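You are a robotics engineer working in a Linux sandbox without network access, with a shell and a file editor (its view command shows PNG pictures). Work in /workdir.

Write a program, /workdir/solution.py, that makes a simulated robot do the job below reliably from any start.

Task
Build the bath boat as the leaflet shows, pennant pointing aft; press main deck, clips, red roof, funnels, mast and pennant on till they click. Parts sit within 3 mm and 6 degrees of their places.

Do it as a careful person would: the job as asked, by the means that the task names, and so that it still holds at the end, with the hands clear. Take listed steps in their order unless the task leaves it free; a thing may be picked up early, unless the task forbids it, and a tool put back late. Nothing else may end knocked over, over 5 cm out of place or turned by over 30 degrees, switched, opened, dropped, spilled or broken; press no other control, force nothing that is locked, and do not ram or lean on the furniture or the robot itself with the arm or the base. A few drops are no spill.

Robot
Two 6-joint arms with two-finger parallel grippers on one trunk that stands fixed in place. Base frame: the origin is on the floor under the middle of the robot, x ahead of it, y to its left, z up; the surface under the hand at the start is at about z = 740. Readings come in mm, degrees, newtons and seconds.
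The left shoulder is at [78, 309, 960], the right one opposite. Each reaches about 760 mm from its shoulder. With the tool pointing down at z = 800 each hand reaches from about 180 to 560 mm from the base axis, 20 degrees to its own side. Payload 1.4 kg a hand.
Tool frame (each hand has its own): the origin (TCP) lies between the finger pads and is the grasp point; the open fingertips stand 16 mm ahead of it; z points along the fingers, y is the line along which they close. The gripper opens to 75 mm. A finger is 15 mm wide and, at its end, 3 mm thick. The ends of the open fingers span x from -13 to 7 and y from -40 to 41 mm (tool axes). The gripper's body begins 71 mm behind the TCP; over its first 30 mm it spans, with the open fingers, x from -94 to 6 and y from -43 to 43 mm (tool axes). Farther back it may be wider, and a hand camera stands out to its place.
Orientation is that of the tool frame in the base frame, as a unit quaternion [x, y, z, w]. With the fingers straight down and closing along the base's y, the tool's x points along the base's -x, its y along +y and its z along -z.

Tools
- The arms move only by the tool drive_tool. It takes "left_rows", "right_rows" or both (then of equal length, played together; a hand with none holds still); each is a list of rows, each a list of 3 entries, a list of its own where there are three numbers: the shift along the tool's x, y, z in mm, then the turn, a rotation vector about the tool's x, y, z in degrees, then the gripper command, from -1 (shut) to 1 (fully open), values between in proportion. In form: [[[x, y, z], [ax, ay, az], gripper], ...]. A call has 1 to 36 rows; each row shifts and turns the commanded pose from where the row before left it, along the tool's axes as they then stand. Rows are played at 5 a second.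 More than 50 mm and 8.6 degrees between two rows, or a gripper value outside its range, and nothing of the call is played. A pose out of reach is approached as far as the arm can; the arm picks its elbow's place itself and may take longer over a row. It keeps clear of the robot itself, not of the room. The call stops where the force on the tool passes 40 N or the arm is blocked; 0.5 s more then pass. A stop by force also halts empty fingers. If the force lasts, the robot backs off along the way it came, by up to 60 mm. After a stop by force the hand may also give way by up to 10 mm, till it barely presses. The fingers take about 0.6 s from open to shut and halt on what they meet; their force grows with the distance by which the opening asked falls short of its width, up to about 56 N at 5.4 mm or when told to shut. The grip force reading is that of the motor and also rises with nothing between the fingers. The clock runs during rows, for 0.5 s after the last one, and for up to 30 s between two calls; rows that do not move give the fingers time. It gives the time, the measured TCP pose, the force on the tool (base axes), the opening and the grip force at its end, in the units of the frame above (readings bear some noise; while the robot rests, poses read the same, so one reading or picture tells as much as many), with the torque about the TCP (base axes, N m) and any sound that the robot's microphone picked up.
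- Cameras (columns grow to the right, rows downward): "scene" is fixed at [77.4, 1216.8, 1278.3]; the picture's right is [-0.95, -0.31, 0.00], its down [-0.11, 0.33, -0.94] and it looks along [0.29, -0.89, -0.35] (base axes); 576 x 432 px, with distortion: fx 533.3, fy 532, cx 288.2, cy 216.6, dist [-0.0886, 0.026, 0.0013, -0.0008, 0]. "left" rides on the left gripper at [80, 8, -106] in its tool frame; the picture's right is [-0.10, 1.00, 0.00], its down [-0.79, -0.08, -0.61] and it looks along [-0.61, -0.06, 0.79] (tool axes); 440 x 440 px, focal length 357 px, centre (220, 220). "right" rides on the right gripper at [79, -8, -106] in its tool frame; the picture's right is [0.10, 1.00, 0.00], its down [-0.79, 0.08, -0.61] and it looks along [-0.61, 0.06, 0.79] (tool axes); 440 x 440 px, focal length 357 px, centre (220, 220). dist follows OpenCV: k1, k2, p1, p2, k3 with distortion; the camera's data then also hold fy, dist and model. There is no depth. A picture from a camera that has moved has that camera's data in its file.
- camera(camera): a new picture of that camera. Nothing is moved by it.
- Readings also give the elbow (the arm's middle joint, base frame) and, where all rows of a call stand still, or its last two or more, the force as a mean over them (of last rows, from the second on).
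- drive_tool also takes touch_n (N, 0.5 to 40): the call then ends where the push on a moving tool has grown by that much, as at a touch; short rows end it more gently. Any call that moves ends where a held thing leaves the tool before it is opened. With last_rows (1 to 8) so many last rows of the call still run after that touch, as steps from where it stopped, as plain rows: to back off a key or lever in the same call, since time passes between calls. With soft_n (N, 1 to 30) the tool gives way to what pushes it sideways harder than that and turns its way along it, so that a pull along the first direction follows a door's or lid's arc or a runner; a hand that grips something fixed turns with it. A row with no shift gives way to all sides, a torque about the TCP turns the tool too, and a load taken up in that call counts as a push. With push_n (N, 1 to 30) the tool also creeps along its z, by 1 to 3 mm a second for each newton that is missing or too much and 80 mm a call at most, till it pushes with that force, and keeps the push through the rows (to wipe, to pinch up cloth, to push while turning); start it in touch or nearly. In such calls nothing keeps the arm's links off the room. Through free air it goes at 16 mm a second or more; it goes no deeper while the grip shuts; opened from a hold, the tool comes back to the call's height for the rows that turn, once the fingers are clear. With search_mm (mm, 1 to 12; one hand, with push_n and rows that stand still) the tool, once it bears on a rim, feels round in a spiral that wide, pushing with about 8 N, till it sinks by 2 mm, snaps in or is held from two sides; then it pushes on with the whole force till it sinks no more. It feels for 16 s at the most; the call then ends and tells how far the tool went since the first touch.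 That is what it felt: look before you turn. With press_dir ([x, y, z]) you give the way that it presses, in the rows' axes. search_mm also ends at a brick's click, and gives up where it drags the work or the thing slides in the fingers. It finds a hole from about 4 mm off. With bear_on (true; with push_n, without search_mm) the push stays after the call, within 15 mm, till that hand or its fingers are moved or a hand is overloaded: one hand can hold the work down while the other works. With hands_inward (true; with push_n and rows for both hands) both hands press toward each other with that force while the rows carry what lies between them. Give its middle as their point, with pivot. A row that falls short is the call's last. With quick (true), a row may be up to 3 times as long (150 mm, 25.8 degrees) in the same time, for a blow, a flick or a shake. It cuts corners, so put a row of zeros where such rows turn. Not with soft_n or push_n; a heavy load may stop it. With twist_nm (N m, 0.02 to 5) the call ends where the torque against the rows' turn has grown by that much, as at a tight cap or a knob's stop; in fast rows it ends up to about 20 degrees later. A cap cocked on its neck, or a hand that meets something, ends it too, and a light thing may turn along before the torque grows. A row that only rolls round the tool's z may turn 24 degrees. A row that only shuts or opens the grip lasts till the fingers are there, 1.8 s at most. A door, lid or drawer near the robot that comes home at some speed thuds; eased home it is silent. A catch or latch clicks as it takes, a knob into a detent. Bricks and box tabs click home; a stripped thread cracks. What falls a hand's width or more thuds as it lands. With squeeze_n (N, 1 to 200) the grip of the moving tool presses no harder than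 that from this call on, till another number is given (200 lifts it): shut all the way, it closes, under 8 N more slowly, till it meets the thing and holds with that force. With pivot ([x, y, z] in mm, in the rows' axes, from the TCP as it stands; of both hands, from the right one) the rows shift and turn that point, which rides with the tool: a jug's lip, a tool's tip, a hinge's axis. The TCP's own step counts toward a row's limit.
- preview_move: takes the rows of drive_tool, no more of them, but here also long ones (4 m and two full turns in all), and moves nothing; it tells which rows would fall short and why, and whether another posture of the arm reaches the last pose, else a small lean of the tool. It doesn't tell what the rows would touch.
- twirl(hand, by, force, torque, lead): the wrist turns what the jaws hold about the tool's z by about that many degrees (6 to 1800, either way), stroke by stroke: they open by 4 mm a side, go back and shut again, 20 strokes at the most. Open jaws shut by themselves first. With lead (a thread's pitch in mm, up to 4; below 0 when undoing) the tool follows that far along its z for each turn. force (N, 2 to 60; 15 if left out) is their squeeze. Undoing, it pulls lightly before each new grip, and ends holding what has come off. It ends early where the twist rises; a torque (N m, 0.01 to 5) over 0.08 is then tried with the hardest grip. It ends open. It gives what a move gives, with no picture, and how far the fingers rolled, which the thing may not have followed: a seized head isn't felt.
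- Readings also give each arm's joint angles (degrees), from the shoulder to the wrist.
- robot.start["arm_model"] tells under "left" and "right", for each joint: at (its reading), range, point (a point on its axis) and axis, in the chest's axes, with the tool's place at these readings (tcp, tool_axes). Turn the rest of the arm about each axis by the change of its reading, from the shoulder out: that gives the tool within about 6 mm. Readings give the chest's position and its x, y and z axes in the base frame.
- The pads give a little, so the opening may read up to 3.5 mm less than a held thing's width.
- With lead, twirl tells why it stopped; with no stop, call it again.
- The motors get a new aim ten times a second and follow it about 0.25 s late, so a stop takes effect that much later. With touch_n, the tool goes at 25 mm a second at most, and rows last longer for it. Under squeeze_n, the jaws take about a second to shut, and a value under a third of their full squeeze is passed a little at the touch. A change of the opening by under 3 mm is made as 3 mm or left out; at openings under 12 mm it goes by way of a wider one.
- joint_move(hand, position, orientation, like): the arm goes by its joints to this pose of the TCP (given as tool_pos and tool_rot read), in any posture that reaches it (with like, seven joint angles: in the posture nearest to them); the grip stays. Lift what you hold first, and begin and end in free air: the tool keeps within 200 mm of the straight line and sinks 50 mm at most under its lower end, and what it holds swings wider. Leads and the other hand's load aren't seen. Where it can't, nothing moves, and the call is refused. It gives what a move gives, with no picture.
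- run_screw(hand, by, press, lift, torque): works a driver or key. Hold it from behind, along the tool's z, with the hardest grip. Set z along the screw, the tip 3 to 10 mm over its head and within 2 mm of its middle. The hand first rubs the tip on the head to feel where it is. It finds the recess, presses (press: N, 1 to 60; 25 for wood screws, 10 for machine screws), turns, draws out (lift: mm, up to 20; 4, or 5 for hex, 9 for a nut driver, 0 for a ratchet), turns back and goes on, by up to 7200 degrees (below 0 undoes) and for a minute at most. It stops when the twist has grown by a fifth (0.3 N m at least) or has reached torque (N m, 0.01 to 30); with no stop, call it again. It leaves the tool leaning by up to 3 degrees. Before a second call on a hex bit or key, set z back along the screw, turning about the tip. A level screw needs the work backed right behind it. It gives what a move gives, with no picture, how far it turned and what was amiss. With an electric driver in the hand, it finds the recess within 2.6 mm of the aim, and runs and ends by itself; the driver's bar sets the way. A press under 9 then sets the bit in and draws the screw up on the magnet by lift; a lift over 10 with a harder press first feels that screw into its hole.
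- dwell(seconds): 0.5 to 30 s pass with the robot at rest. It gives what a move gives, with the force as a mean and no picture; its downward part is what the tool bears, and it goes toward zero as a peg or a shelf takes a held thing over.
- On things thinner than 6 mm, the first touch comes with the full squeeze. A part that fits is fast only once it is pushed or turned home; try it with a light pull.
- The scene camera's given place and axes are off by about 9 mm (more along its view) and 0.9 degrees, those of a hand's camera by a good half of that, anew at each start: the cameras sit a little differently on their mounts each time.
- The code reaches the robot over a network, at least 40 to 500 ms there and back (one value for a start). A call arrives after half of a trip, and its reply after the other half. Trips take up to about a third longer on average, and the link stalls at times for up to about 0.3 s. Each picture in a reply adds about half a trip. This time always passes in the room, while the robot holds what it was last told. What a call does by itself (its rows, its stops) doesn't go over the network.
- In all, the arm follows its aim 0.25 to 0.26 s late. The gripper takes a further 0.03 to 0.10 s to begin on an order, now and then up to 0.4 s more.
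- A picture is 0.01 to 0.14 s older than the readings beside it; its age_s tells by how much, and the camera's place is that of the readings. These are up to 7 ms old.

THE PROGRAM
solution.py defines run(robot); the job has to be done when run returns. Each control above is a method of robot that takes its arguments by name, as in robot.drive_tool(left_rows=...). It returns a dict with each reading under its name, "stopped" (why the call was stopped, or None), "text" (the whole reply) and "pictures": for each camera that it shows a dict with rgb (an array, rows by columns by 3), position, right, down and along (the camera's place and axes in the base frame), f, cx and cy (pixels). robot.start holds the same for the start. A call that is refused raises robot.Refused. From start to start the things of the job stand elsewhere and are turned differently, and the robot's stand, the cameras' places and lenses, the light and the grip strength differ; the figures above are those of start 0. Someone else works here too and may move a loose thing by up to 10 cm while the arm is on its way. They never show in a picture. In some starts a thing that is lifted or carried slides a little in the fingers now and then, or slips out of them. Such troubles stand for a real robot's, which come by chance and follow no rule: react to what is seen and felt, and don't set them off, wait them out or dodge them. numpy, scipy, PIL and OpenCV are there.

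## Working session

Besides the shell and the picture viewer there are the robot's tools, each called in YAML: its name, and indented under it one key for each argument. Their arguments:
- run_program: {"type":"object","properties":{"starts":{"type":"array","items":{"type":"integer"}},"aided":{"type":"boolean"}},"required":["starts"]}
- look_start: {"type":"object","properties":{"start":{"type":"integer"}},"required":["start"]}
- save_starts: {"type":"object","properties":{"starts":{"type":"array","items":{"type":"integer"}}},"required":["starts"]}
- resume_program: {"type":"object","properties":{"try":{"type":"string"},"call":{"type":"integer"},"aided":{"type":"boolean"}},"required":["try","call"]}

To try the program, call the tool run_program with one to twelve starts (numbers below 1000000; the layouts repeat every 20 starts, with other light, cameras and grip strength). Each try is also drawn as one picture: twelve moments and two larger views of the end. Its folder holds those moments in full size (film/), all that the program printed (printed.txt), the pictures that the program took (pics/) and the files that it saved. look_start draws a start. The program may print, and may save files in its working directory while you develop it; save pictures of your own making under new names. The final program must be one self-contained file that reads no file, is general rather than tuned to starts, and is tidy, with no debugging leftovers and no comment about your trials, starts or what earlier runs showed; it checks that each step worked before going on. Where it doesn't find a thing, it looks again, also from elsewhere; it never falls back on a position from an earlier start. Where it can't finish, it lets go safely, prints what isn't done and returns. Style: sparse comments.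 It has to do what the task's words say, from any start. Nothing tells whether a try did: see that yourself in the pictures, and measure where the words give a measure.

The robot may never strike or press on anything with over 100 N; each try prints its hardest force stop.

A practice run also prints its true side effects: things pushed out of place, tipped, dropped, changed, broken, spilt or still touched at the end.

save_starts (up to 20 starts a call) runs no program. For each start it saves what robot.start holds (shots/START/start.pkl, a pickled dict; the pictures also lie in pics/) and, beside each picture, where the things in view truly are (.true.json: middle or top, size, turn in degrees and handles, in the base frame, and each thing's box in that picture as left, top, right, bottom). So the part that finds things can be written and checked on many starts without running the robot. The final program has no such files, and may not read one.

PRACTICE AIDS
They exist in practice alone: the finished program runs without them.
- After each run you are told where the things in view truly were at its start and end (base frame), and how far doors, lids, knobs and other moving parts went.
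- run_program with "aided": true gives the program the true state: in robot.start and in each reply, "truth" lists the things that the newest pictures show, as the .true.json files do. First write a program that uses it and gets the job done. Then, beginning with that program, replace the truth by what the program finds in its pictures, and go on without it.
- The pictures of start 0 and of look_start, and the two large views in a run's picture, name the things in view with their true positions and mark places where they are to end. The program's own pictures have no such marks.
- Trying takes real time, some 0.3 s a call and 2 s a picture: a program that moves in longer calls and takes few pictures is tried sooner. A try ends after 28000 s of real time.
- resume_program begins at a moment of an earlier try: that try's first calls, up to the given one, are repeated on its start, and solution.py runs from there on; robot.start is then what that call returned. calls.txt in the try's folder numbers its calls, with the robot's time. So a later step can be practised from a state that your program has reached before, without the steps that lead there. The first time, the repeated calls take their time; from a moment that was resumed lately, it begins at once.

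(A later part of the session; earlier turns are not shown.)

```bash
cd /workdir; wc -l src/*.py; ls dev | head -100; diff -r dev/src_ctx14b src | head -300
```

```text
# Notes (dev only)
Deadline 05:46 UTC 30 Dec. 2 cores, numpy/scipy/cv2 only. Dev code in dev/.
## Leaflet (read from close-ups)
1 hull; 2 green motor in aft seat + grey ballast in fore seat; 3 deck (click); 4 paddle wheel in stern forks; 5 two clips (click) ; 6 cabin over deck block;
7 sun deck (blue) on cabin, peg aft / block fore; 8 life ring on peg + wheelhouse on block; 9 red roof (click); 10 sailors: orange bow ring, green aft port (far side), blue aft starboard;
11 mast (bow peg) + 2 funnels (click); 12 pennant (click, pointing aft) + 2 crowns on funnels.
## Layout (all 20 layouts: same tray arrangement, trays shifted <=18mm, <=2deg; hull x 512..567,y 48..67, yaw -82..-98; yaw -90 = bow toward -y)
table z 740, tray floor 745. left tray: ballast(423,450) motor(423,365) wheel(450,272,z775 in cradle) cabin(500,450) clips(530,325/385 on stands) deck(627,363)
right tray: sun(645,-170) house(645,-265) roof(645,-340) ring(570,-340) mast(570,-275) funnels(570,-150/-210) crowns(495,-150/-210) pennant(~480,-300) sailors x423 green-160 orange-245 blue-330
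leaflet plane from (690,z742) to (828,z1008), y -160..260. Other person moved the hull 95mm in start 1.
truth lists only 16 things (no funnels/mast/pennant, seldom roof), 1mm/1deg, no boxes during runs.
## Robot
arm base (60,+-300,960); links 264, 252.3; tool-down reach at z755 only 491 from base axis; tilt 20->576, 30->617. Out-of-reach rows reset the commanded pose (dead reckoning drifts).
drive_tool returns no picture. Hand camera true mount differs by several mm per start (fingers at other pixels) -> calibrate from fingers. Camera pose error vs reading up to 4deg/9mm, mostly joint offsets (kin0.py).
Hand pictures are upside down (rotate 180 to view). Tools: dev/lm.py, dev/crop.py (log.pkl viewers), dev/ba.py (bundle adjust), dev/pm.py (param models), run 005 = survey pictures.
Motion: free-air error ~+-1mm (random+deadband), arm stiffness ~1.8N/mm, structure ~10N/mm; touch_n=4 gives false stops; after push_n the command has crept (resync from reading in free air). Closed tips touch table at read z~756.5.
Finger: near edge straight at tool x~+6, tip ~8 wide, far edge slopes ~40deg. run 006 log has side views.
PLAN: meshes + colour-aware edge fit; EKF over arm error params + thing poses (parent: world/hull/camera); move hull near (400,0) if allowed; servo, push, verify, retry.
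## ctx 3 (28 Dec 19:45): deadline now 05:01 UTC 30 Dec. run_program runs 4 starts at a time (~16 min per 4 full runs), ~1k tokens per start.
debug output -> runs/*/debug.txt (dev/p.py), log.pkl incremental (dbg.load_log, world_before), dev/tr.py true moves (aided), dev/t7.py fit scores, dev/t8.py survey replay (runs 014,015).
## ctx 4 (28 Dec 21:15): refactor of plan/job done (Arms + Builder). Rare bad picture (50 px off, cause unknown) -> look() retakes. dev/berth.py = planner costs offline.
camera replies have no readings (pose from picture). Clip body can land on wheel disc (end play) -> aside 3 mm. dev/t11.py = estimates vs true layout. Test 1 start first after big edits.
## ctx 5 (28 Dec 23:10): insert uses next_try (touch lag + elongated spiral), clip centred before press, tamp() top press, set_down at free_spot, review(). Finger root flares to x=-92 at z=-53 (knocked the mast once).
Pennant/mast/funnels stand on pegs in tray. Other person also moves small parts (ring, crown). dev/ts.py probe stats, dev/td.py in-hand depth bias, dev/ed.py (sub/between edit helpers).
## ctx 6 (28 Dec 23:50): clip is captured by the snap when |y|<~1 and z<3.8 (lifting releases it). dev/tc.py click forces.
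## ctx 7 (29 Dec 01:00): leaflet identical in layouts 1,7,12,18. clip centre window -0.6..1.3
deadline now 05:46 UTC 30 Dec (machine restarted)
   104 src/geo.py
   628 src/job.py
    57 src/kin.py
   184 src/parts.py
   249 src/plan.py
   292 src/vis.py
   625 src/world.py
  2139 total
berth.py
cover.py
creep.py
crop.py
dbg.py
e_side.py
ed.py
exp
exp_drop.py
exp_drop2.py
exp_fallen.py
exp_one.py
exp_slip.py
exp_sway.py
exp_tamp.py
exp_twist.py
expo.py
fc.py
final_053.py
final_062.py
fs.py
fsee.py
fsee2.py
fset.py
fv.py
hook.py
lm.py
mk.py
mkexp.sh
mont.py
old
p.py
plan_all.py
pv.py
q.sh
r1.py
refine.py
rep.py
rf.py
src_ctx10a
src_ctx10b
src_ctx11a
src_ctx11b
src_ctx12
src_ctx12b
src_ctx13a
src_ctx14a
src_ctx14b
src_ctx4
src_ctx5
src_ctx7
src_ctx8
src_ctx9a
t1.py
t10.py
t11.py
t1_0.pkl
t2.py
t5.py
t6.py
t7.py
t8.py
t9.py
tc.py
td.py
td2.py
te.py
tf.py
tg.py
tidy.py
tl.py
tm.py
tmount.py
tn.py
to.py
tp.py
tq.py
tr.py
ts.py
tsh.py
tt.py
turn.py
v.py
vv.py
z.py
diff -r dev/src_ctx14b/job.py src/job.py
271c271,272
<         if not -4.5 < hand.opening - grasp.width < 2:
---
>         narrower, wider = (0.6 * grasp.width, 8) if grasp.stopover else (4.5, 2)
>         if not -narrower < hand.opening - grasp.width < wider:
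374a376
>         spots = free_spots(self.world, thing)
376c378
<             plans = [grasps_to_turn(free_spots(self.world, thing), self.hands, thing)]
---
>             plans = [grasps_to_turn(spots, self.hands, thing)]
380a383,384
>         if self.troubles and thing.parent is TABLE_TOP and norm(SPARE_ROOM - thing.centre[:2]).min() > 30:
>             plans.insert(0 if self.troubles % 4 == 3 else 99, grasps_to_shift(spots, self.hands, thing))
diff -r dev/src_ctx14b/kin.py src/kin.py
3d2
< UP = np.array([0.0, 0.0, 1.0])
diff -r dev/src_ctx14b/parts.py src/parts.py
153c153,154
< # Ways to hold a part that has tumbled: the middle of the grip, its width, and the part's axis along which it closes.
---
> # Ways to hold a part that has tumbled: the middle of the grip, its width, and the line along which it closes.
> AXES = LENGTH, BEAM, UP = np.eye(3)
155,168c156,169
<     'motor': [((0, 0, 11), width, axis) for axis, width in enumerate((47.6, 35.6, 22.6))],
<     'ballast': [((0, 0, 10), width, axis) for axis, width in enumerate((61.4, 30.1, 19.7))],
<     'wheelhouse': [((0, 0, 13.5), width, axis) for axis, width in enumerate((35.5, 35.5, 27))],
<     'roof': [((0, 0, 6), width, axis) for axis, width in enumerate((42.3, 42.3, 12))],
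<     'clip': [((0, 0, 12), width, axis) for axis, width in enumerate((25.4, 11.9))],
<     'cabin': [((0, 0, 15), 48.7, 1), *[((x, y, 15.4), 30.9, 2) for x in (28, -28) for y in (14, -14)]],
<     'sun deck': [((20, 0, 19.5), 26.6, 0), *[((x, 0, 6), 55.3, 1) for x in (0, 25, -25)],
<                  *[((x, y, 6), 12.2, 2) for x in (34, -34) for y in (21, -21)]],
<     'life ring': [((0, 0, 4.6), 32.6, 1)],
<     'mast': [((0, 0, 40), 11.6, 1)],
<     'funnel': [((0, 0, 32), 20, 1)],
<     'pennant': [((0, 0, 9), 14, 1), ((0, 0, 10), 20.3, 2)],
<     'crown': [((0, 0, 6.7), 24.8, 1)],
<     **{colour + ' sailor': [((0, 0, 14), 22, 1)] for colour in ('orange', 'green', 'blue')},
---
>     'motor': [((0, 0, 11), *across) for across in zip((47.6, 35.6, 22.6), AXES)],
>     'ballast': [((0, 0, 10), *across) for across in zip((61.4, 30.1, 19.7), AXES)],
>     'wheelhouse': [((0, 0, 13.5), *across) for across in zip((35.5, 35.5, 27), AXES)],
>     'roof': [((0, 0, 6), *across) for across in zip((42.3, 42.3, 12), AXES)],
>     'clip': [((0, 0, 12), *across) for across in zip((25.4, 11.9), AXES)],
>     'cabin': [((0, 0, 15), 48.7, BEAM), *[((x, y, 15.4), 30.9, UP) for x in (28, -28) for y in (14, -14)]],
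>     'sun deck': [((20, 0, 19.5), 26.6, LENGTH), *[((x, 0, 6), 55.3, BEAM) for x in (0, 25, -25)],
>                  *[((x, y, 6), 12.2, UP) for x in (34, -34) for y in (21, -21)]],
>     'life ring': [((0, 0, 4.6), 32.6, BEAM)],
>     'mast': [((0, 0, 40), 11.6, BEAM)],
>     'funnel': [((0, 0, 32), 20, BEAM)],
>     'pennant': [((0, 0, 10), 14, rot('z', skew) @ LENGTH) for skew in (90, 25, -25)],
>     'crown': [((0, 0, 6.7), 24.8, BEAM)],
>     **{colour + ' sailor': [((0, 0, 14), 22, BEAM)] for colour in ('orange', 'green', 'blue')},
diff -r dev/src_ctx14b/plan.py src/plan.py
196c196
<     return 1 if any(axis == 1 - side for *_, axis in TURNING_GRIPS.get(kind, ())) else 2
---
>     return 1 if any(abs(line[1 - side]) > 0.7 for *_, line in TURNING_GRIPS.get(kind, ())) else 2
202,204c202,204
<     for point, width, axis in TURNING_GRIPS.get(kind, ()):
<         frame = (rot('z', 90), np.eye(3), rot('x', 90))[axis]
<         futile = min(turns_left(kind, sign * np.cross(frame[:, 1], down)) for sign in (1, -1)) >= turns_left(kind, down)
---
>     for point, width, line in TURNING_GRIPS.get(kind, ()):
>         frame = Rotation.align_vectors([line], [BEAM])[0].as_matrix()
>         futile = min(turns_left(kind, sign * np.cross(line, down)) for sign in (1, -1)) >= turns_left(kind, down)
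207c207
<             if abs(down[axis]) < 0.5 and R[:, 2] @ down > 0.55:
---
>             if abs(down @ line) < 0.5 and R[:, 2] @ down > 0.55:
233a234,249
> 
> 
> def grasps_to_shift(spots, hands, thing):
>     """Ways to pinch a part across its middle, however it lies, and lay it down in the open as it is."""
>     corners = apply(thing.pose, thing.shape.V)
>     tip = np.r_[thing.centre[:2], max(thing.centre[2] - 3, floor_under(thing.shape, thing.pose) + 4)]
>     for hand, turn, pitch in product(hands, range(-90, 91, 10), range(0, 50, 5)):
>         R = facing(bearing(hand.side, tip) + turn, pitch)
>         T, span = pose(R, tip - R @ FINGERTIP), corners @ R[:, 1]
>         room = posture(hand.side, T)[2]
>         for spot in spots if room > 5 and np.ptp(span) < 62 else ():
>             hold = inv(thing.pose) @ T @ at(y=(span.max() + span.min()) / 2 - tip @ R[:, 1])
>             goal = thing.shape.laid(facing(bearing(hand.side, spot) + turn, pitch) @ hold[:3, :3].T, spot)
>             least = min(room, posture(hand.side, goal @ hold)[2])
>             if least > 5:
>                 yield Grasp(hand, hold, np.ptp(span), goal, np.ptp(span) / 2 + 75 / (least + 4))
diff -r dev/src_ctx14b/world.py src/world.py
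127c127,130
<         return low > TABLE - 8 and (low < TRAY + 10 or gap < 10)
---
>         return low > TABLE - 8 and (low < TRAY + 10 or gap < 10) and not self.in_cradle(thing, T)
> 
>     def in_cradle(self, thing, T):
>         return (norm(self.stands - apply(T, thing.shape.centre)) < 10).any()
277a281,282
>         if thing.parent is TABLE_TOP and self.mistakes(thing, fit):
>             fit.good = False
290a296,301
>     def mistakes(self, thing, fit):
>         """Whether a fit has jumped onto the outline of a similar part."""
>         centre = apply(inv(self.from_base()) @ fit.T, thing.shape.centre)
>         return any(other.trust and norm(other.centre - centre) < 10 < norm(thing.centre - centre)
>                    for other in self.world.known())
> 
541,542c552,553
<             cradle = doubt is LOOSE and (norm(world.stands - apply(T, thing.shape.centre)) < 10).any()
<             if weaker and not cradle and reachable(T[:3, 3], thing.shape) and self.adopt(thing, guess, fit, doubt):
---
>             possible = reachable(T[:3, 3], thing.shape) and not world.in_cradle(thing, T)
>             if weaker and possible and self.adopt(thing, guess, fit, doubt):
```

```bash
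cd /workdir; cat src/job.py
```

```text
from plan import *

OPEN, SHUT = 1.0, -1.0
BERTH = at(355, 45, TABLE, -90)
SPRING = 0.11  # mm per newton by which an arm yields unseen by its readings
SURVEY = {'right': [(450, -330), (600, -330), (600, -190), (450, -190)],
          'left': [(450, 430), (600, 420), (600, 290), (450, 290), (520, 80)]}
FARTHER = [(380, -80), (560, -60), (680, -250), (520, -450), (330, -420), (300, -230),
           (620, 120), (680, 350), (540, 540), (340, 500), (310, 300), (380, 120),
           (240, 50), (240, 200), (240, -100), (260, 420), (260, -420)]


class Mishap(Exception):
    pass


def grip_for(opening):
    return float(np.clip(opening / 37.5 - 1, SHUT, OPEN))


def camera_pose(picture):
    axes = np.c_[picture['right'], picture['down'], picture['along']]
    return pose(Rotation.from_matrix(axes).as_matrix(), picture['position'])


def gap_between(A, B):
    """Distance of two poses, with a degree counted as two millimetres."""
    return norm(untwist(inv(A) @ B) * [1, 1, 1, 2, 2, 2])


class Arms:
    """Moving the hands and looking with them."""

    def __init__(self, robot):
        self.robot, self.world = robot, World()
        self.hands = list(self.world.hands.values())
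        self.grips = {hand: OPEN for hand in self.hands}
        self.aims, self.clicked, self.steadying, self.grasp, self.troubles = {}, False, None, None, 0
        self.note(robot.start)
        for hand in self.hands:
            hand.mount = hand.given_mount = inv(hand.read) @ camera_pose(robot.start['pictures'][hand.side])

    def note(self, reply):
        self.reply = reply
        for hand in self.hands:
            R = Rotation.from_quat(reply[hand.side + '_tool_rot']).as_matrix()
            self.world.note(hand, pose(R, reply[hand.side + '_tool_pos']))
            hand.opening = reply[hand.side + '_opening']

    def load(self, hand):
        return next((thing for thing in self.world.things if thing.parent is hand), None)

    def other(self, hand):
        return self.hands[hand is self.hands[0]]

    def call(self, control, **arguments):
        try:
            reply = getattr(self.robot, control)(**arguments)
        except self.robot.Refused as refusal:
            raise Mishap(f'refused: {refusal}')
        heard = reply.get('heard', '')
        if 'snap' in heard or 'pop' in heard:
            self.clicked = heard.rfind('snap') > heard.rfind('pop')
        return reply

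    def play(self, hand, aims, grip=None, step=40, rest=0, touching=False):
        """Move through aims in straight lines, then stand still for some rows.

        In free air a move starts from the reading; after a touch it starts from where the arm was aimed."""
        grip = self.grips[hand] = self.grips[hand] if grip is None else grip
        rows, here = [], self.aims.pop(hand, hand.read)
        for aim in aims:
            move = untwist(inv(here) @ aim)
            n = int(max(norm(move[:3]) / step, norm(move[3:]) / 8)) + 1
            shift = move[:3] / n
            for _ in range(n):
                rows.append([shift.tolist(), (move[3:] / n).tolist(), grip])
                shift = shift @ twist(move / n)[:3, :3]
            here = aim
        calm = 4 * (not touching and gap_between(hand.read, here) > 5 and sways(hand.side, here))
        rows += [[[0, 0, 0], [0, 0, 0], grip]] * max(rest, calm, not rows)
        for k in range(0, len(rows), 36):
            self.note(self.call('drive_tool', **{hand.side + '_rows': rows[k:k + 36]}))
            if self.load(hand) and hand.opening < 0.45 * self.grasp.reading - 0.5:
                self.lose(self.load(hand), 'slipped out of the fingers')
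            if self.reply['stopped']:
                return False
        if touching:
            self.aims[hand] = here
        return True

    def drive(self, hand, path=(), *arguments, **options):
        return self.play(hand, [hand.reading_for(T) for T in path], *arguments, **options)

    def lose(self, thing, why):
        self.world.put(thing, TABLE_TOP, at(*thing.pose[:2, 3], TRAY, yaw_of(thing.pose)), LOOSE)
        thing.trust, thing.placed, thing.fallen, thing.laid_up = 0.0, False, True, np.zeros(3)
        raise Mishap(f'the {thing.kind} {why}')

    def push(self, hand):
        return self.reply.get(hand.side + '_mean force', self.reply[hand.side + '_contact_force'])[2]

    def settle(self, hand, target, point=FINGERTIP, tolerance=0.6):
        """Put right the last millimetres of a move; a hand that meets something stays a little higher, or backs off."""
        lifts = [1.5, 1.5]
        for _ in range(6):
            if self.push(hand) > 6 and lifts:
                target = raised(target, lifts.pop())
                self.drive(hand, [target])
                continue
            miss = apply(target, point) - apply(hand.pose, point)
            if self.push(hand) > 8:
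                break
            if norm(untwist(inv(hand.pose) @ target)[3:]) > 1.0:
                self.drive(hand, [target])
            elif norm(miss * [1, 1, 0.4]) > tolerance:
                self.drive(hand, [pose(p=0.7 * miss) @ hand.pose])
            else:
                break
        if self.push(hand) > 8 or gap_between(hand.pose, target) > 8:
            self.drive(hand, [raised(hand.pose, 30)], step=10)
            raise Mishap(f'the {hand.side} hand is held up')

    def unsteady(self):
        hand, self.steadying = self.steadying, None
        if hand:
            self.drive(hand, [raised(hand.pose, 45)], step=12)

    def travel(self, hand, goal):
        if hand is self.steadying:
            self.unsteady()
        load = self.load(hand)
        for _ in range(3):
            path = route(self.world, hand, goal, load)
            if not load and self.grips[hand] < OPEN and path[0][2, 3] > hand.pose[2, 3] + 20:
                self.drive(hand, path[:2])
                path = route(self.world, hand, goal)
            self.drive(hand, path, None if load else OPEN, 35 if load else 45)
            if gap_between(hand.pose, goal) < 15:
                return
            self.drive(hand, rest=4)
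        raise Mishap(f'the {hand.side} arm does not get to its goal')

    def hover(self, hand, T):
        """Go to where the hand is above a pose, and above all that stands round it."""
        self.travel(hand, above(hand, raised(T, 35), ceiling(self.world, [T]), self.load(hand)))

    def park(self, hand):
        spot = np.array([300, 1.25 * BASES[hand.side][1], 930])
        if norm(hand.pose[:3, 3] - spot) > 25:
            self.travel(hand, pose(facing(0, 5), spot))

    def picture(self, hand):
        picture = self.call('camera', camera=hand.side)['pictures'][hand.side]
        self.world.note(hand, camera_pose(picture) @ inv(hand.given_mount))
        return picture['rgb']

    def look(self, hand, suspects=()):
        """Update the world from a picture; one that lacks expected things is taken again."""
        for _ in range(2):
            view = View(self.world, hand, self.picture(hand))
            view.follow_all(suspects)
            if not any(thing.trust and thing.parent is TABLE_TOP for thing in view.missed):
                break
        view.rate()
        view.search(suspects)
        return view

    def calibrate(self, hand):
        """Find the camera's place on the hand, if need be against several backgrounds."""
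        fits = []
        for x, y in (300, 1), (320, 0.6), (260, 1.4):
            self.drive(hand, sweep(hand.side, hand.pose, pose(facing(0, -10), (x, y * BASES[hand.side][1], 900))))
            shots = []
            for grip in (SHUT, 0.0, OPEN):
                self.drive(hand, grip=grip, rest=1)
                shots.append((Picture(self.picture(hand)), hand.opening))
            fits.append(find_mount(hand.given_mount, shots))
            hand.mount, score = max(fits, key=lambda fit: fit[1])
            if score > FIRST_FIT:
                break

    def peer(self, hand, spot, distance=270, turn=0, suspects=()):
        """A view of a spot, if the hand is free and can get one."""
        T = None if self.load(hand) else viewpoint(self.world, hand, np.r_[spot, TRAY][:3], distance, turn)
        if T is None:
            return ()
        self.park(self.other(hand))
        with suppress(Mishap):
            self.travel(hand, T)
        return self.look(hand, suspects)

    def nearest(self, spot):
        return min(self.hands, key=lambda hand: (bool(self.load(hand)), norm(BASES[hand.side][:2] - spot[:2])))

    def find(self, thing):
        """Look for a lost thing round the place where it was last, then over the whole table, each time from a new side."""
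        x, y = thing.centre[:2]
        survey, turn = SURVEY['left'] + SURVEY['right'], (0, 20, -20)[self.troubles % 3]
        near = [(x + dx, y + dy) for dx, dy in ((0, 0), (0, 80), (0, -80), (80, 0), (-80, 0))] if thing.sighted else survey
        rest = sorted(survey + FARTHER, key=lambda spot: np.hypot(spot[0] - x, spot[1] - y))
        for k, spot in enumerate(near + near[:1] + rest):
            if thing.trust and (not thing.fallen or self.examine(thing)):
                return
            thing.fallen |= k == len(near) and thing is not self.world.hull
            self.peer(self.nearest(spot), spot, 270, turn, [thing])
            if thing.trust and not thing.fallen:
                self.peer(self.nearest(thing.centre), thing.centre, 230, turn - np.copysign(25, turn))
        thing.fallen = thing.handled
        raise Mishap(f'the {thing.kind} is not to be seen')

    def examine(self, thing):
        """Settle how a fallen part lies, and whether it is there at all, by pictures from three sides."""
        hand, last, spot, views = self.nearest(thing.centre), thing.pose, thing.centre, []
        for looker, turn in (self.other(hand), 0), *product([hand], (50, -50, 0, 25, -25)):
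            self.world.put(thing, TABLE_TOP, last, PERCHED)
            thing.trust = 1.0
            view = len(views) < 3 and self.peer(looker, spot, 210, turn)
            if view:
                view.hand = copy(looker)
                views.append(view)
        evidence, T = verdict(views, thing, spot)
        if evidence < 0.25:
            thing.parent, thing.trust = None, 0.0
            return False
        self.world.put(thing, TABLE_TOP, T, (3, 3, 2, 3, 3, 3))
        thing.fallen, thing.trust = False, 1.0
        return True

    def watch(self, hand, thing, tolerance=18):
        """Look, and make sure that a thing is still where it was."""
        before = thing.pose
        view = self.look(hand, [thing])
        if thing not in view and thing.parent is TABLE_TOP:
            thing.trust = 0.0
        if thing not in view or gap_between(before, thing.pose) > tolerance:
            raise Mishap(f'the {thing.kind} is not where it was')
        return view


class Builder(Arms):
    """The steps of the job."""

    def __init__(self, robot):
        super().__init__(robot)
        self.named, self.tried, self.flaws = {'hull': self.world.hull}, [], []

    def place_for(self, step):
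        return self.named[step.base].pose @ at(*step.place)

    def grip(self, thing, grasp):
        hand = grasp.hand

        def tool(lift):
            T = thing.pose @ grasp.hold
            return pose(p=lift * unit(UP - T[:3, 1] * T[2, 1])) @ T

        self.park(self.other(hand))
        self.hover(hand, tool(0))
        if not grasp.stopover:
            self.watch(hand, thing)
        if grasp.stopover or hand.pose[2, 3] > tool(65)[2, 3]:
            self.drive(hand, [tool(45)], grip_for(grasp.opening), step=25)
            self.watch(hand, thing, 10)
        self.drive(hand, [tool(25)], grip_for(grasp.opening), step=20, rest=1)
        self.drive(hand, [tool(0)], step=12)
        self.look(hand, [thing])
        if thing.trust and gap_between(hand.pose, tool(0)) < 12:
            self.settle(hand, tool(0), tolerance=1.0)
            self.drive(hand, grip=SHUT, rest=4)
        narrower, wider = (0.6 * grasp.width, 8) if grasp.stopover else (4.5, 2)
        if not -narrower < hand.opening - grasp.width < wider:
            self.let_go(hand, grasp)
            raise Mishap(f'the fingers missed the {thing.kind}')
        grasp.reading = hand.opening

    def ease(self, hand, but):
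        """Take the strain out of an arm that presses down, all but some millimetres of it."""
        self.play(hand, [raised(hand.read, SPRING * self.push(hand) - but)], step=5, rest=1, touching=True)

    def let_go(self, hand, grasp):
        self.drive(hand, grip=grip_for(grasp.opening), rest=3, touching=True)
        self.drive(hand, [raised(hand.pose, 45)], step=15)

    def choose(self, thing, *plans, pressing=False):
        """The best grasp of the first plan that has one."""
        for grasps in plans:
            grasp = cheapest(self.world, thing, grasps, self.tried, pressing)
            if grasp:
                self.tried.append(grasp)
                return grasp
        self.peer(self.nearest(thing.centre), thing.centre, 210, 20 * (-1) ** self.troubles, [thing])
        raise Mishap(f'there is no way to grip the {thing.kind}')

    def berth(self):
        """Draw the hull to where both hands can work on it, unless it is there."""
        world, hull = self.world, self.world.hull
        self.find(hull)
        off = untwist(inv(BERTH) @ hull.pose)
        if norm(off[:2] / [45, 28]) < 1 and abs(off[5]) < 10:
            return
        self.unsteady()
        grasp = self.choose(hull, grasps_to(BERTH, [h for h in self.hands if not self.load(h)], hull, GRIPS['hull']))
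        hand = grasp.hand
        self.grip(hull, grasp)
        held = inv(hull.pose) @ hand.pose
        self.drive(hand, [raised(T @ held, 1) for T in (hull.pose, BERTH)], step=15, rest=1)
        T = hand.pose @ inv(held)
        world.put(hull, TABLE_TOP, at(*T[:2, 3], TABLE, yaw_of(T)), (5, 5, 0.3, 0.2, 0.2, 3))
        self.let_go(hand, grasp)
        self.hover(hand, hull.pose @ held)
        self.watch(hand, hull)
        if gap_between(BERTH, hull.pose) > 25:
            raise Mishap('the hull is not at its berth')

    def bear_on(self, hand, thing, point, R, depth):
        """Bring the shut fingertips down on a point of the boat: the pose at which they touch."""
        def tool(lift):
            return raised(pose(R, apply(thing.pose, point) - R @ FINGER_END), lift)

        self.hover(hand, tool(0))
        self.watch(hand, self.world.hull)
        self.drive(hand, [tool(10)], SHUT, step=15, rest=2)
        self.watch(hand, self.world.hull)
        self.settle(hand, tool(5), tolerance=0.9)
        self.drive(hand, [tool(-depth)], step=4, rest=2, touching=True)
        return tool(0)

    def steady(self, hand):
        """Hold the bow down, so that pressing on the stern's forks does not tip the boat."""
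        if hand is not self.steadying:
            self.bear_on(hand, self.named['deck'], (65, 0, 4.3), facing(0, 5), 8)
            self.steadying = hand

    def make_room(self, hand, step):
        if step.kind == 'clip' and not self.steadying and hand.pose[1, 3] < 200:
            self.park(hand)
        (self.steady if step.kind == 'clip' else self.park)(self.other(hand))

    def take(self, thing, grasp):
        world, hand = self.world, grasp.hand
        self.grip(thing, grasp)
        if thing.kind == 'wheel' and not thing.handled:
            world.stands = apply(at(*thing.pose[:3, 3], yaw_of(thing.pose)), CRADLE.skin)
        local, point = inv(hand.pose) @ thing.pose, apply(grasp.hold, FINGERTIP)
        R = Rotation.align_vectors([[0, 1, 0]], [local[:3, :3] @ grasp.hold[:3, 1]])[0].as_matrix() @ local[:3, :3]
        world.put(thing, hand, hand.pose @ pose(R, apply(local, point) * [1, 0, 1] - R @ point),
                  (0.5, 0.3, 0.5, 0.8, 1.0, 0.8), hand.pose @ at(*FINGERTIP))
        self.grasp, thing.placed, thing.handled = grasp, False, True
        self.drive(hand, [raised(hand.pose, 30)], step=12)
        self.look(hand)

    def ways_aside(self, thing, yaw):
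        grips = GRIPS[thing.kind] + SHIFTING_GRIPS.get(thing.kind, [])
        return [grasps_to(thing.shape.laid(rot('z', yaw), spot), self.hands, thing, grips, (0, 60, -60))
                for spot in free_spots(self.world, thing) if norm(spot - thing.centre) > 50]

    def clear_round(self, thing):
        """Take the loose part that most hems a thing in out of the way."""
        def room(other):
            return norm((other.centre - thing.centre)[:2]) - (other.centre[2] - TRAY) - other.shape.radius

        loose = [t for t in self.world.known() if t.trust and t.parent is TABLE_TOP and tilt_of(t.pose) < 45]
        other = min((t for t in loose if t not in (thing, self.world.hull)), key=room, default=None)
        if other and room(other) < thing.shape.radius + 15:
            grasp = self.choose(other, *self.ways_aside(other, yaw_of(other.pose)))
            grasp.stopover = True
            self.take(other, grasp)
            self.set_down(other)

    def way_to_fetch(self, thing, step):
        """A grasp that serves to fit a part; where it lies badly for that, one that serves to lay it down better."""
        goal = self.place_for(step)
        hands = [self.nearest(goal[:3, 3])] if step.kind == 'clip' else self.hands
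        spins = (0,) if step.kind in SYMMETRY or 'sailor' in step.kind else (0, 30, -30, 60, -60)
        spots = free_spots(self.world, thing)
        if tilt_of(thing.pose) > 45 and thing.kind in TURNING_GRIPS:
            plans = [grasps_to_turn(spots, self.hands, thing)]
        else:
            self.world.align(thing, goal)
            plans = [grasps_to(goal, hands, thing, GRIPS[thing.kind], spins, step.clicks)]
            plans += self.ways_aside(thing, yaw_of(goal)) if self.troubles else []
        if self.troubles and thing.parent is TABLE_TOP and norm(SPARE_ROOM - thing.centre[:2]).min() > 30:
            plans.insert(0 if self.troubles % 4 == 3 else 99, grasps_to_shift(spots, self.hands, thing))
        try:
            grasp = self.choose(thing, *plans, pressing=step.clicks)
        except Mishap:
            if self.troubles > 2:
                self.clear_round(thing)
            raise
        grasp.stopover = norm((grasp.goal - goal)[:3, 3]) > 1
        return grasp

    def fetch(self, thing, step):
        for load in set(map(self.load, self.hands)) - {thing, None}:
            self.set_down(load)
        thing.fallen |= thing.parent is TABLE_TOP and self.troubles % 2 and (thing.handled or self.troubles > 2)
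        for _ in range(6):
            if not isinstance(thing.parent, Hand):
                self.find(thing)
                self.take(thing, self.way_to_fetch(thing, step))
            if not self.grasp.stopover:
                return
            self.set_down(thing)
        raise Mishap(f'the {thing.kind} keeps lying badly')

    def set_down(self, thing):
        hand, shape = thing.parent, thing.shape
        places = [shape.laid(rot('z', yaw), spot) for spot in free_spots(self.world, thing) for yaw in (-90, 90, -45, -135)]
        place = self.grasp.goal if self.grasp.stopover else max(
            places, key=lambda T: min(margin(hand, T @ inv(thing.local)), 20))
        self.park(self.other(hand))
        self.hover(hand, place @ inv(thing.local))
        self.look(hand)
        self.drive(hand, [raised(place, 18) @ inv(thing.local)], step=15)
        self.look(hand)
        for lift in range(12, -12, -3):
            if self.push(hand) < 7:
                self.drive(hand, [raised(place, lift) @ inv(thing.local)], step=3, rest=2, touching=True)
        self.ease(hand, 1.0)
        self.world.put(thing, TABLE_TOP, place, FALLEN)
        thing.fallen, thing.trust, thing.laid_up = True, 1.0, place[:3, 2]
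        self.let_go(hand, self.grasp)

    def insert(self, thing, step):
        """Feel for the seat with light touches, press the part home if it clicks, and let go of it."""
        world, hand, spin = self.world, thing.parent, at(yaw=self.grasp.spin)

        def tool(lift):
            return raised(self.place_for(step) @ spin, lift) @ inv(thing.local)

        def height():
            return thing.pose[2, 3] - self.place_for(step)[2, 3]

        def check():
            if thing not in self.watch(hand, world.hull) or margin(hand, tool(0)) < 2:
                self.set_down(thing)
                raise Mishap(f'the {step.name} is not held as it should be')

        def lean_on(seated):
            self.drive(hand, [raised(seated, -3)], step=4, rest=2, touching=True)
            if not step.clicks and height() > 1.5 and self.push(hand) < 10:
                self.drive(hand, [raised(seated, -6)], step=4, rest=2, touching=True)
            self.look(hand)
            return seated

        def centre():
            """Slide a clip along its slot to the middle, where it can click."""
            for tries_left in (2, 1, 0):
                self.settle(hand, tool(2.6), thing.local[:3, 3], 0.7)
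                seated = lean_on(raised(hand.pose, -height()))
                if self.clicked or not tries_left or -0.6 < (inv(self.place_for(step)) @ thing.pose)[1, 3] < 1.3:
                    return seated
                self.drive(hand, [raised(seated, 4)], step=3, rest=1)

        self.make_room(hand, step)
        self.hover(hand, tool(step.depth))
        check()
        if height() > step.depth + 40:
            self.drive(hand, [tool(step.depth + 20)], step=20)
            check()
        # The wheel has end play, so a clip goes down outboard of it.
        aside = pose(p=world.hull.pose[:3, 1] * 2.5 * np.sign(step.place[1]) * (step.kind == 'clip'))
        probe, lags = max(step.depth - 6, -3), []
        self.drive(hand, [aside @ tool(step.depth + 4.5)], step=10)
        self.clicked = False
        for _ in range(14):
            check()
            shift = aside @ pose(p=next_try(thing.pose[:3, 3] - (hand.pose @ hand.mount)[:3, 3], lags))
            self.settle(hand, shift @ tool(step.depth + 2.2), thing.local[:3, 3], 0.5)
            seated, idle = raised(hand.pose, -height()), self.push(hand)
            self.drive(hand, [raised(seated, probe)], step=3, rest=2, touching=True)
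            lags.append(step.depth - height() - SPRING * (self.push(hand) - idle))
            if self.clicked or lags[-1] > min(step.depth - 3.6, 3):
                seated = centre() if step.kind == 'clip' and not self.clicked else lean_on(seated)
                if self.clicked or height() < min(step.depth - 2, 4.5 if step.clicks else 2.5):
                    break
            self.drive(hand, [shift @ tool(step.depth + 7)], step=5)
        else:
            self.set_down(thing)
            raise Mishap(f'the {step.name} does not go in')
        if step.clicks:
            self.press(hand, seated, self.place_for(step)[:3, 3], 6.5 if step.kind in SHOULDERED else 3.2)
        self.ease(hand, 0.7 if step.clicks else 1.4)
        world.put(thing, self.named[step.base], self.place_for(step), (0.7, 0.7, 1, 0.7, 0.7, 1))
        thing.placed = True
        world.doubt(world.hull, (1.5, 1.5, 0, 0, 0, 1))
        self.let_go(hand, self.grasp)
        self.hover(hand, seated)

    def press(self, hand, seated, point, slide):
        """Push harder and harder till it clicks or slides, aiming so that the soft wrist keeps its place."""
        def tip():
            return apply(hand.read, FINGERTIP) + SPRING * self.push(hand) * UP

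        read, first, sideways = hand.reading_for(seated), tip(), np.zeros(3)
        point = apply(read @ inv(seated), point)
        for force in range(10, 54, 4):
            if self.clicked or self.push(hand) > 33 or tip()[2] < first[2] - slide:
                break
            sideways = np.clip(sideways + [0.22, 0.22, 0] * (first - tip()), -2, 2)
            aims = [straining(hand.side, read, point, force, share, sideways) for share in (0.7, 0.35, 0)]
            aim = next((T for T in aims if posture(hand.side, T)[2] > 1), aims[-1])
            if not self.play(hand, [aim], step=4, rest=2, touching=True):
                break

    def tamp(self, thing, step):
        """Press on the top of a part that slid in the fingers before it clicked."""
        top = thing.shape.V[:, 2].max()
        spots = [(np.array([x, y / 2, top]), 0, AROUND) for (x, y, _), _, _ in GRIPS[thing.kind][:3]]
        hands = [self.grasp.hand] if step.kind == 'clip' else self.hands
        way = cheapest(self.world, thing, grasps_to(thing.pose, hands, thing, spots, pressing=True), pressing=True)
        if way is None:
            raise Mishap(f'there is no way to press on the {step.name}')
        hand = way.hand
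        self.make_room(hand, step)
        T = self.bear_on(hand, thing, apply(way.hold, FINGER_END), (thing.pose @ way.hold)[:3, :3], 3)
        self.press(hand, T, apply(T, FINGER_END), 4)
        self.drive(hand, [raised(T, 3), raised(T, 40)], step=8)
        self.world.doubt(thing, (0.5, 0.5, 1, 0.7, 0.7, 1))
        self.world.doubt(self.world.hull, (1.5, 1.5, 0, 0, 0, 1))
        self.hover(hand, T)
        return hand

    def sits(self, thing, step, slack=1.0):
        T = inv(self.place_for(step)) @ thing.pose
        turn = wrap(yaw_of(T), SYMMETRY.get(step.kind, 1))
        tilt = np.degrees(abs(T[2, 1])) if step.kind == 'wheel' else tilt_of(T)
        return max(norm(apply(T, thing.shape.centre) - thing.shape.centre) / 2.8, np.hypot(turn, tilt) / 5) < slack

    def inspect(self, thing, step, hand, slack=1.0):
        """Whether a part sits at its place; where the first picture leaves doubt, it is seen from other sides."""
        sightings = thing in self.look(hand, [thing])
        for looker, turn in (hand, 0), (self.other(hand), 0), (hand, 35), (self.other(hand), -35):
            if sightings > 2 or sightings and self.sits(thing, step, slack):
                break
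            sightings += thing in self.peer(looker, thing.centre, 200, turn, [thing])
        if not sightings:
            self.lose(thing, 'is not on the boat')
        return self.sits(thing, step, slack)

    def points_aft(self, thing, step):
        """Check the pennant's direction; while it is off, twist it on the mast."""
        hand = self.grasp.hand
        for tries_left in (3, 2, 1, 0):
            with suppress(Mishap):
                self.world.doubt(thing, (0, 0, 0, 0, 0, 5))
                if thing in self.look(hand, [thing]) or thing in self.peer(hand, thing.centre, 200, 0, [thing]):
                    if abs(yaw_of(inv(self.place_for(step)) @ thing.pose)) < 4:
                        return True
                    if tries_left:
                        self.grip(thing, self.grasp)
                        self.drive(hand, [self.place_for(step) @ inv(thing.pose) @ hand.pose], rest=2)
                        self.world.put(thing, thing.parent, self.place_for(step), (0.7, 0.7, 1, 0.7, 0.7, 1))
                        self.let_go(hand, self.grasp)
                        self.hover(hand, thing.pose @ self.grasp.hold)
        return False

    def fit_part(self, step):
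        self.berth()
        spare = [thing for thing in self.world.things if thing.kind == step.kind and thing not in self.named.values()]
        thing = max(spare, key=lambda thing: (isinstance(thing.parent, (Hand, Thing)), thing.handled, thing.trust))
        self.fetch(thing, step)
        hand = thing.parent
        self.insert(thing, step)
        if step.clicks and not self.clicked and self.inspect(thing, step, hand, 2):
            hand = self.tamp(thing, step)
        if step.clicks and self.clicked:
            self.look(hand)
        elif not self.inspect(thing, step, hand, 1 if self.troubles < 2 else 1.4) or step.clicks:
            raise Mishap(f'the {step.name} is not home')
        self.named[step.name] = thing
        if step.kind == 'pennant' and not self.points_aft(thing, step):
            self.flaws.append('the pennant does not point aft')

    def persist(self, action, *arguments):
        self.tried = []
        for self.troubles in range(12):
            try:
                action(*arguments)
                return True
            except (Mishap, ValueError) as mishap:
                print('Trouble:', mishap)
                with suppress(Mishap):
                    self.unsteady()
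        return False

    def survey(self):
        for side, spots in SURVEY.items():
            for spot in spots:
                self.peer(self.world.hands[side], spot)

    def clear_hands(self):
        for hand in self.hands:
            if self.load(hand):
                self.set_down(self.load(hand))
            self.park(hand)

    def review(self):
        """Look the boat over; a loose part that has left its place counts as not fitted."""
        loose = [step for step in STEPS if step.kind in LOOSE_ON_TOP and step.name in self.named]
        views = [self.peer(hand, self.world.hull.centre + 30 * UP, 240) for hand in self.hands]
        for step in loose:
            thing = self.named.pop(step.name)
            seen = any(thing in view for view in views)
            if seen and self.sits(thing, step) or self.inspect(thing, step, self.nearest(thing.centre)):
                self.named[step.name] = thing

    def assemble(self):
        for _ in range(3):
            if not all(step.name in self.named or self.persist(self.fit_part, step) for step in STEPS):
                break
            self.persist(self.review)
            if len(self.named) > len(STEPS):
                break
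        self.persist(self.clear_hands)
        undone = self.flaws + [f'the {step.name} is not fitted' for step in STEPS if step.name not in self.named]
        print('Not done: ' + ', '.join(undone) if undone else 'The boat is built.')

    def build(self):
        for hand in self.hands:
            self.persist(self.calibrate, hand)
        self.persist(self.survey)
        self.assemble()


def run(robot):
    Builder(robot).build()
```

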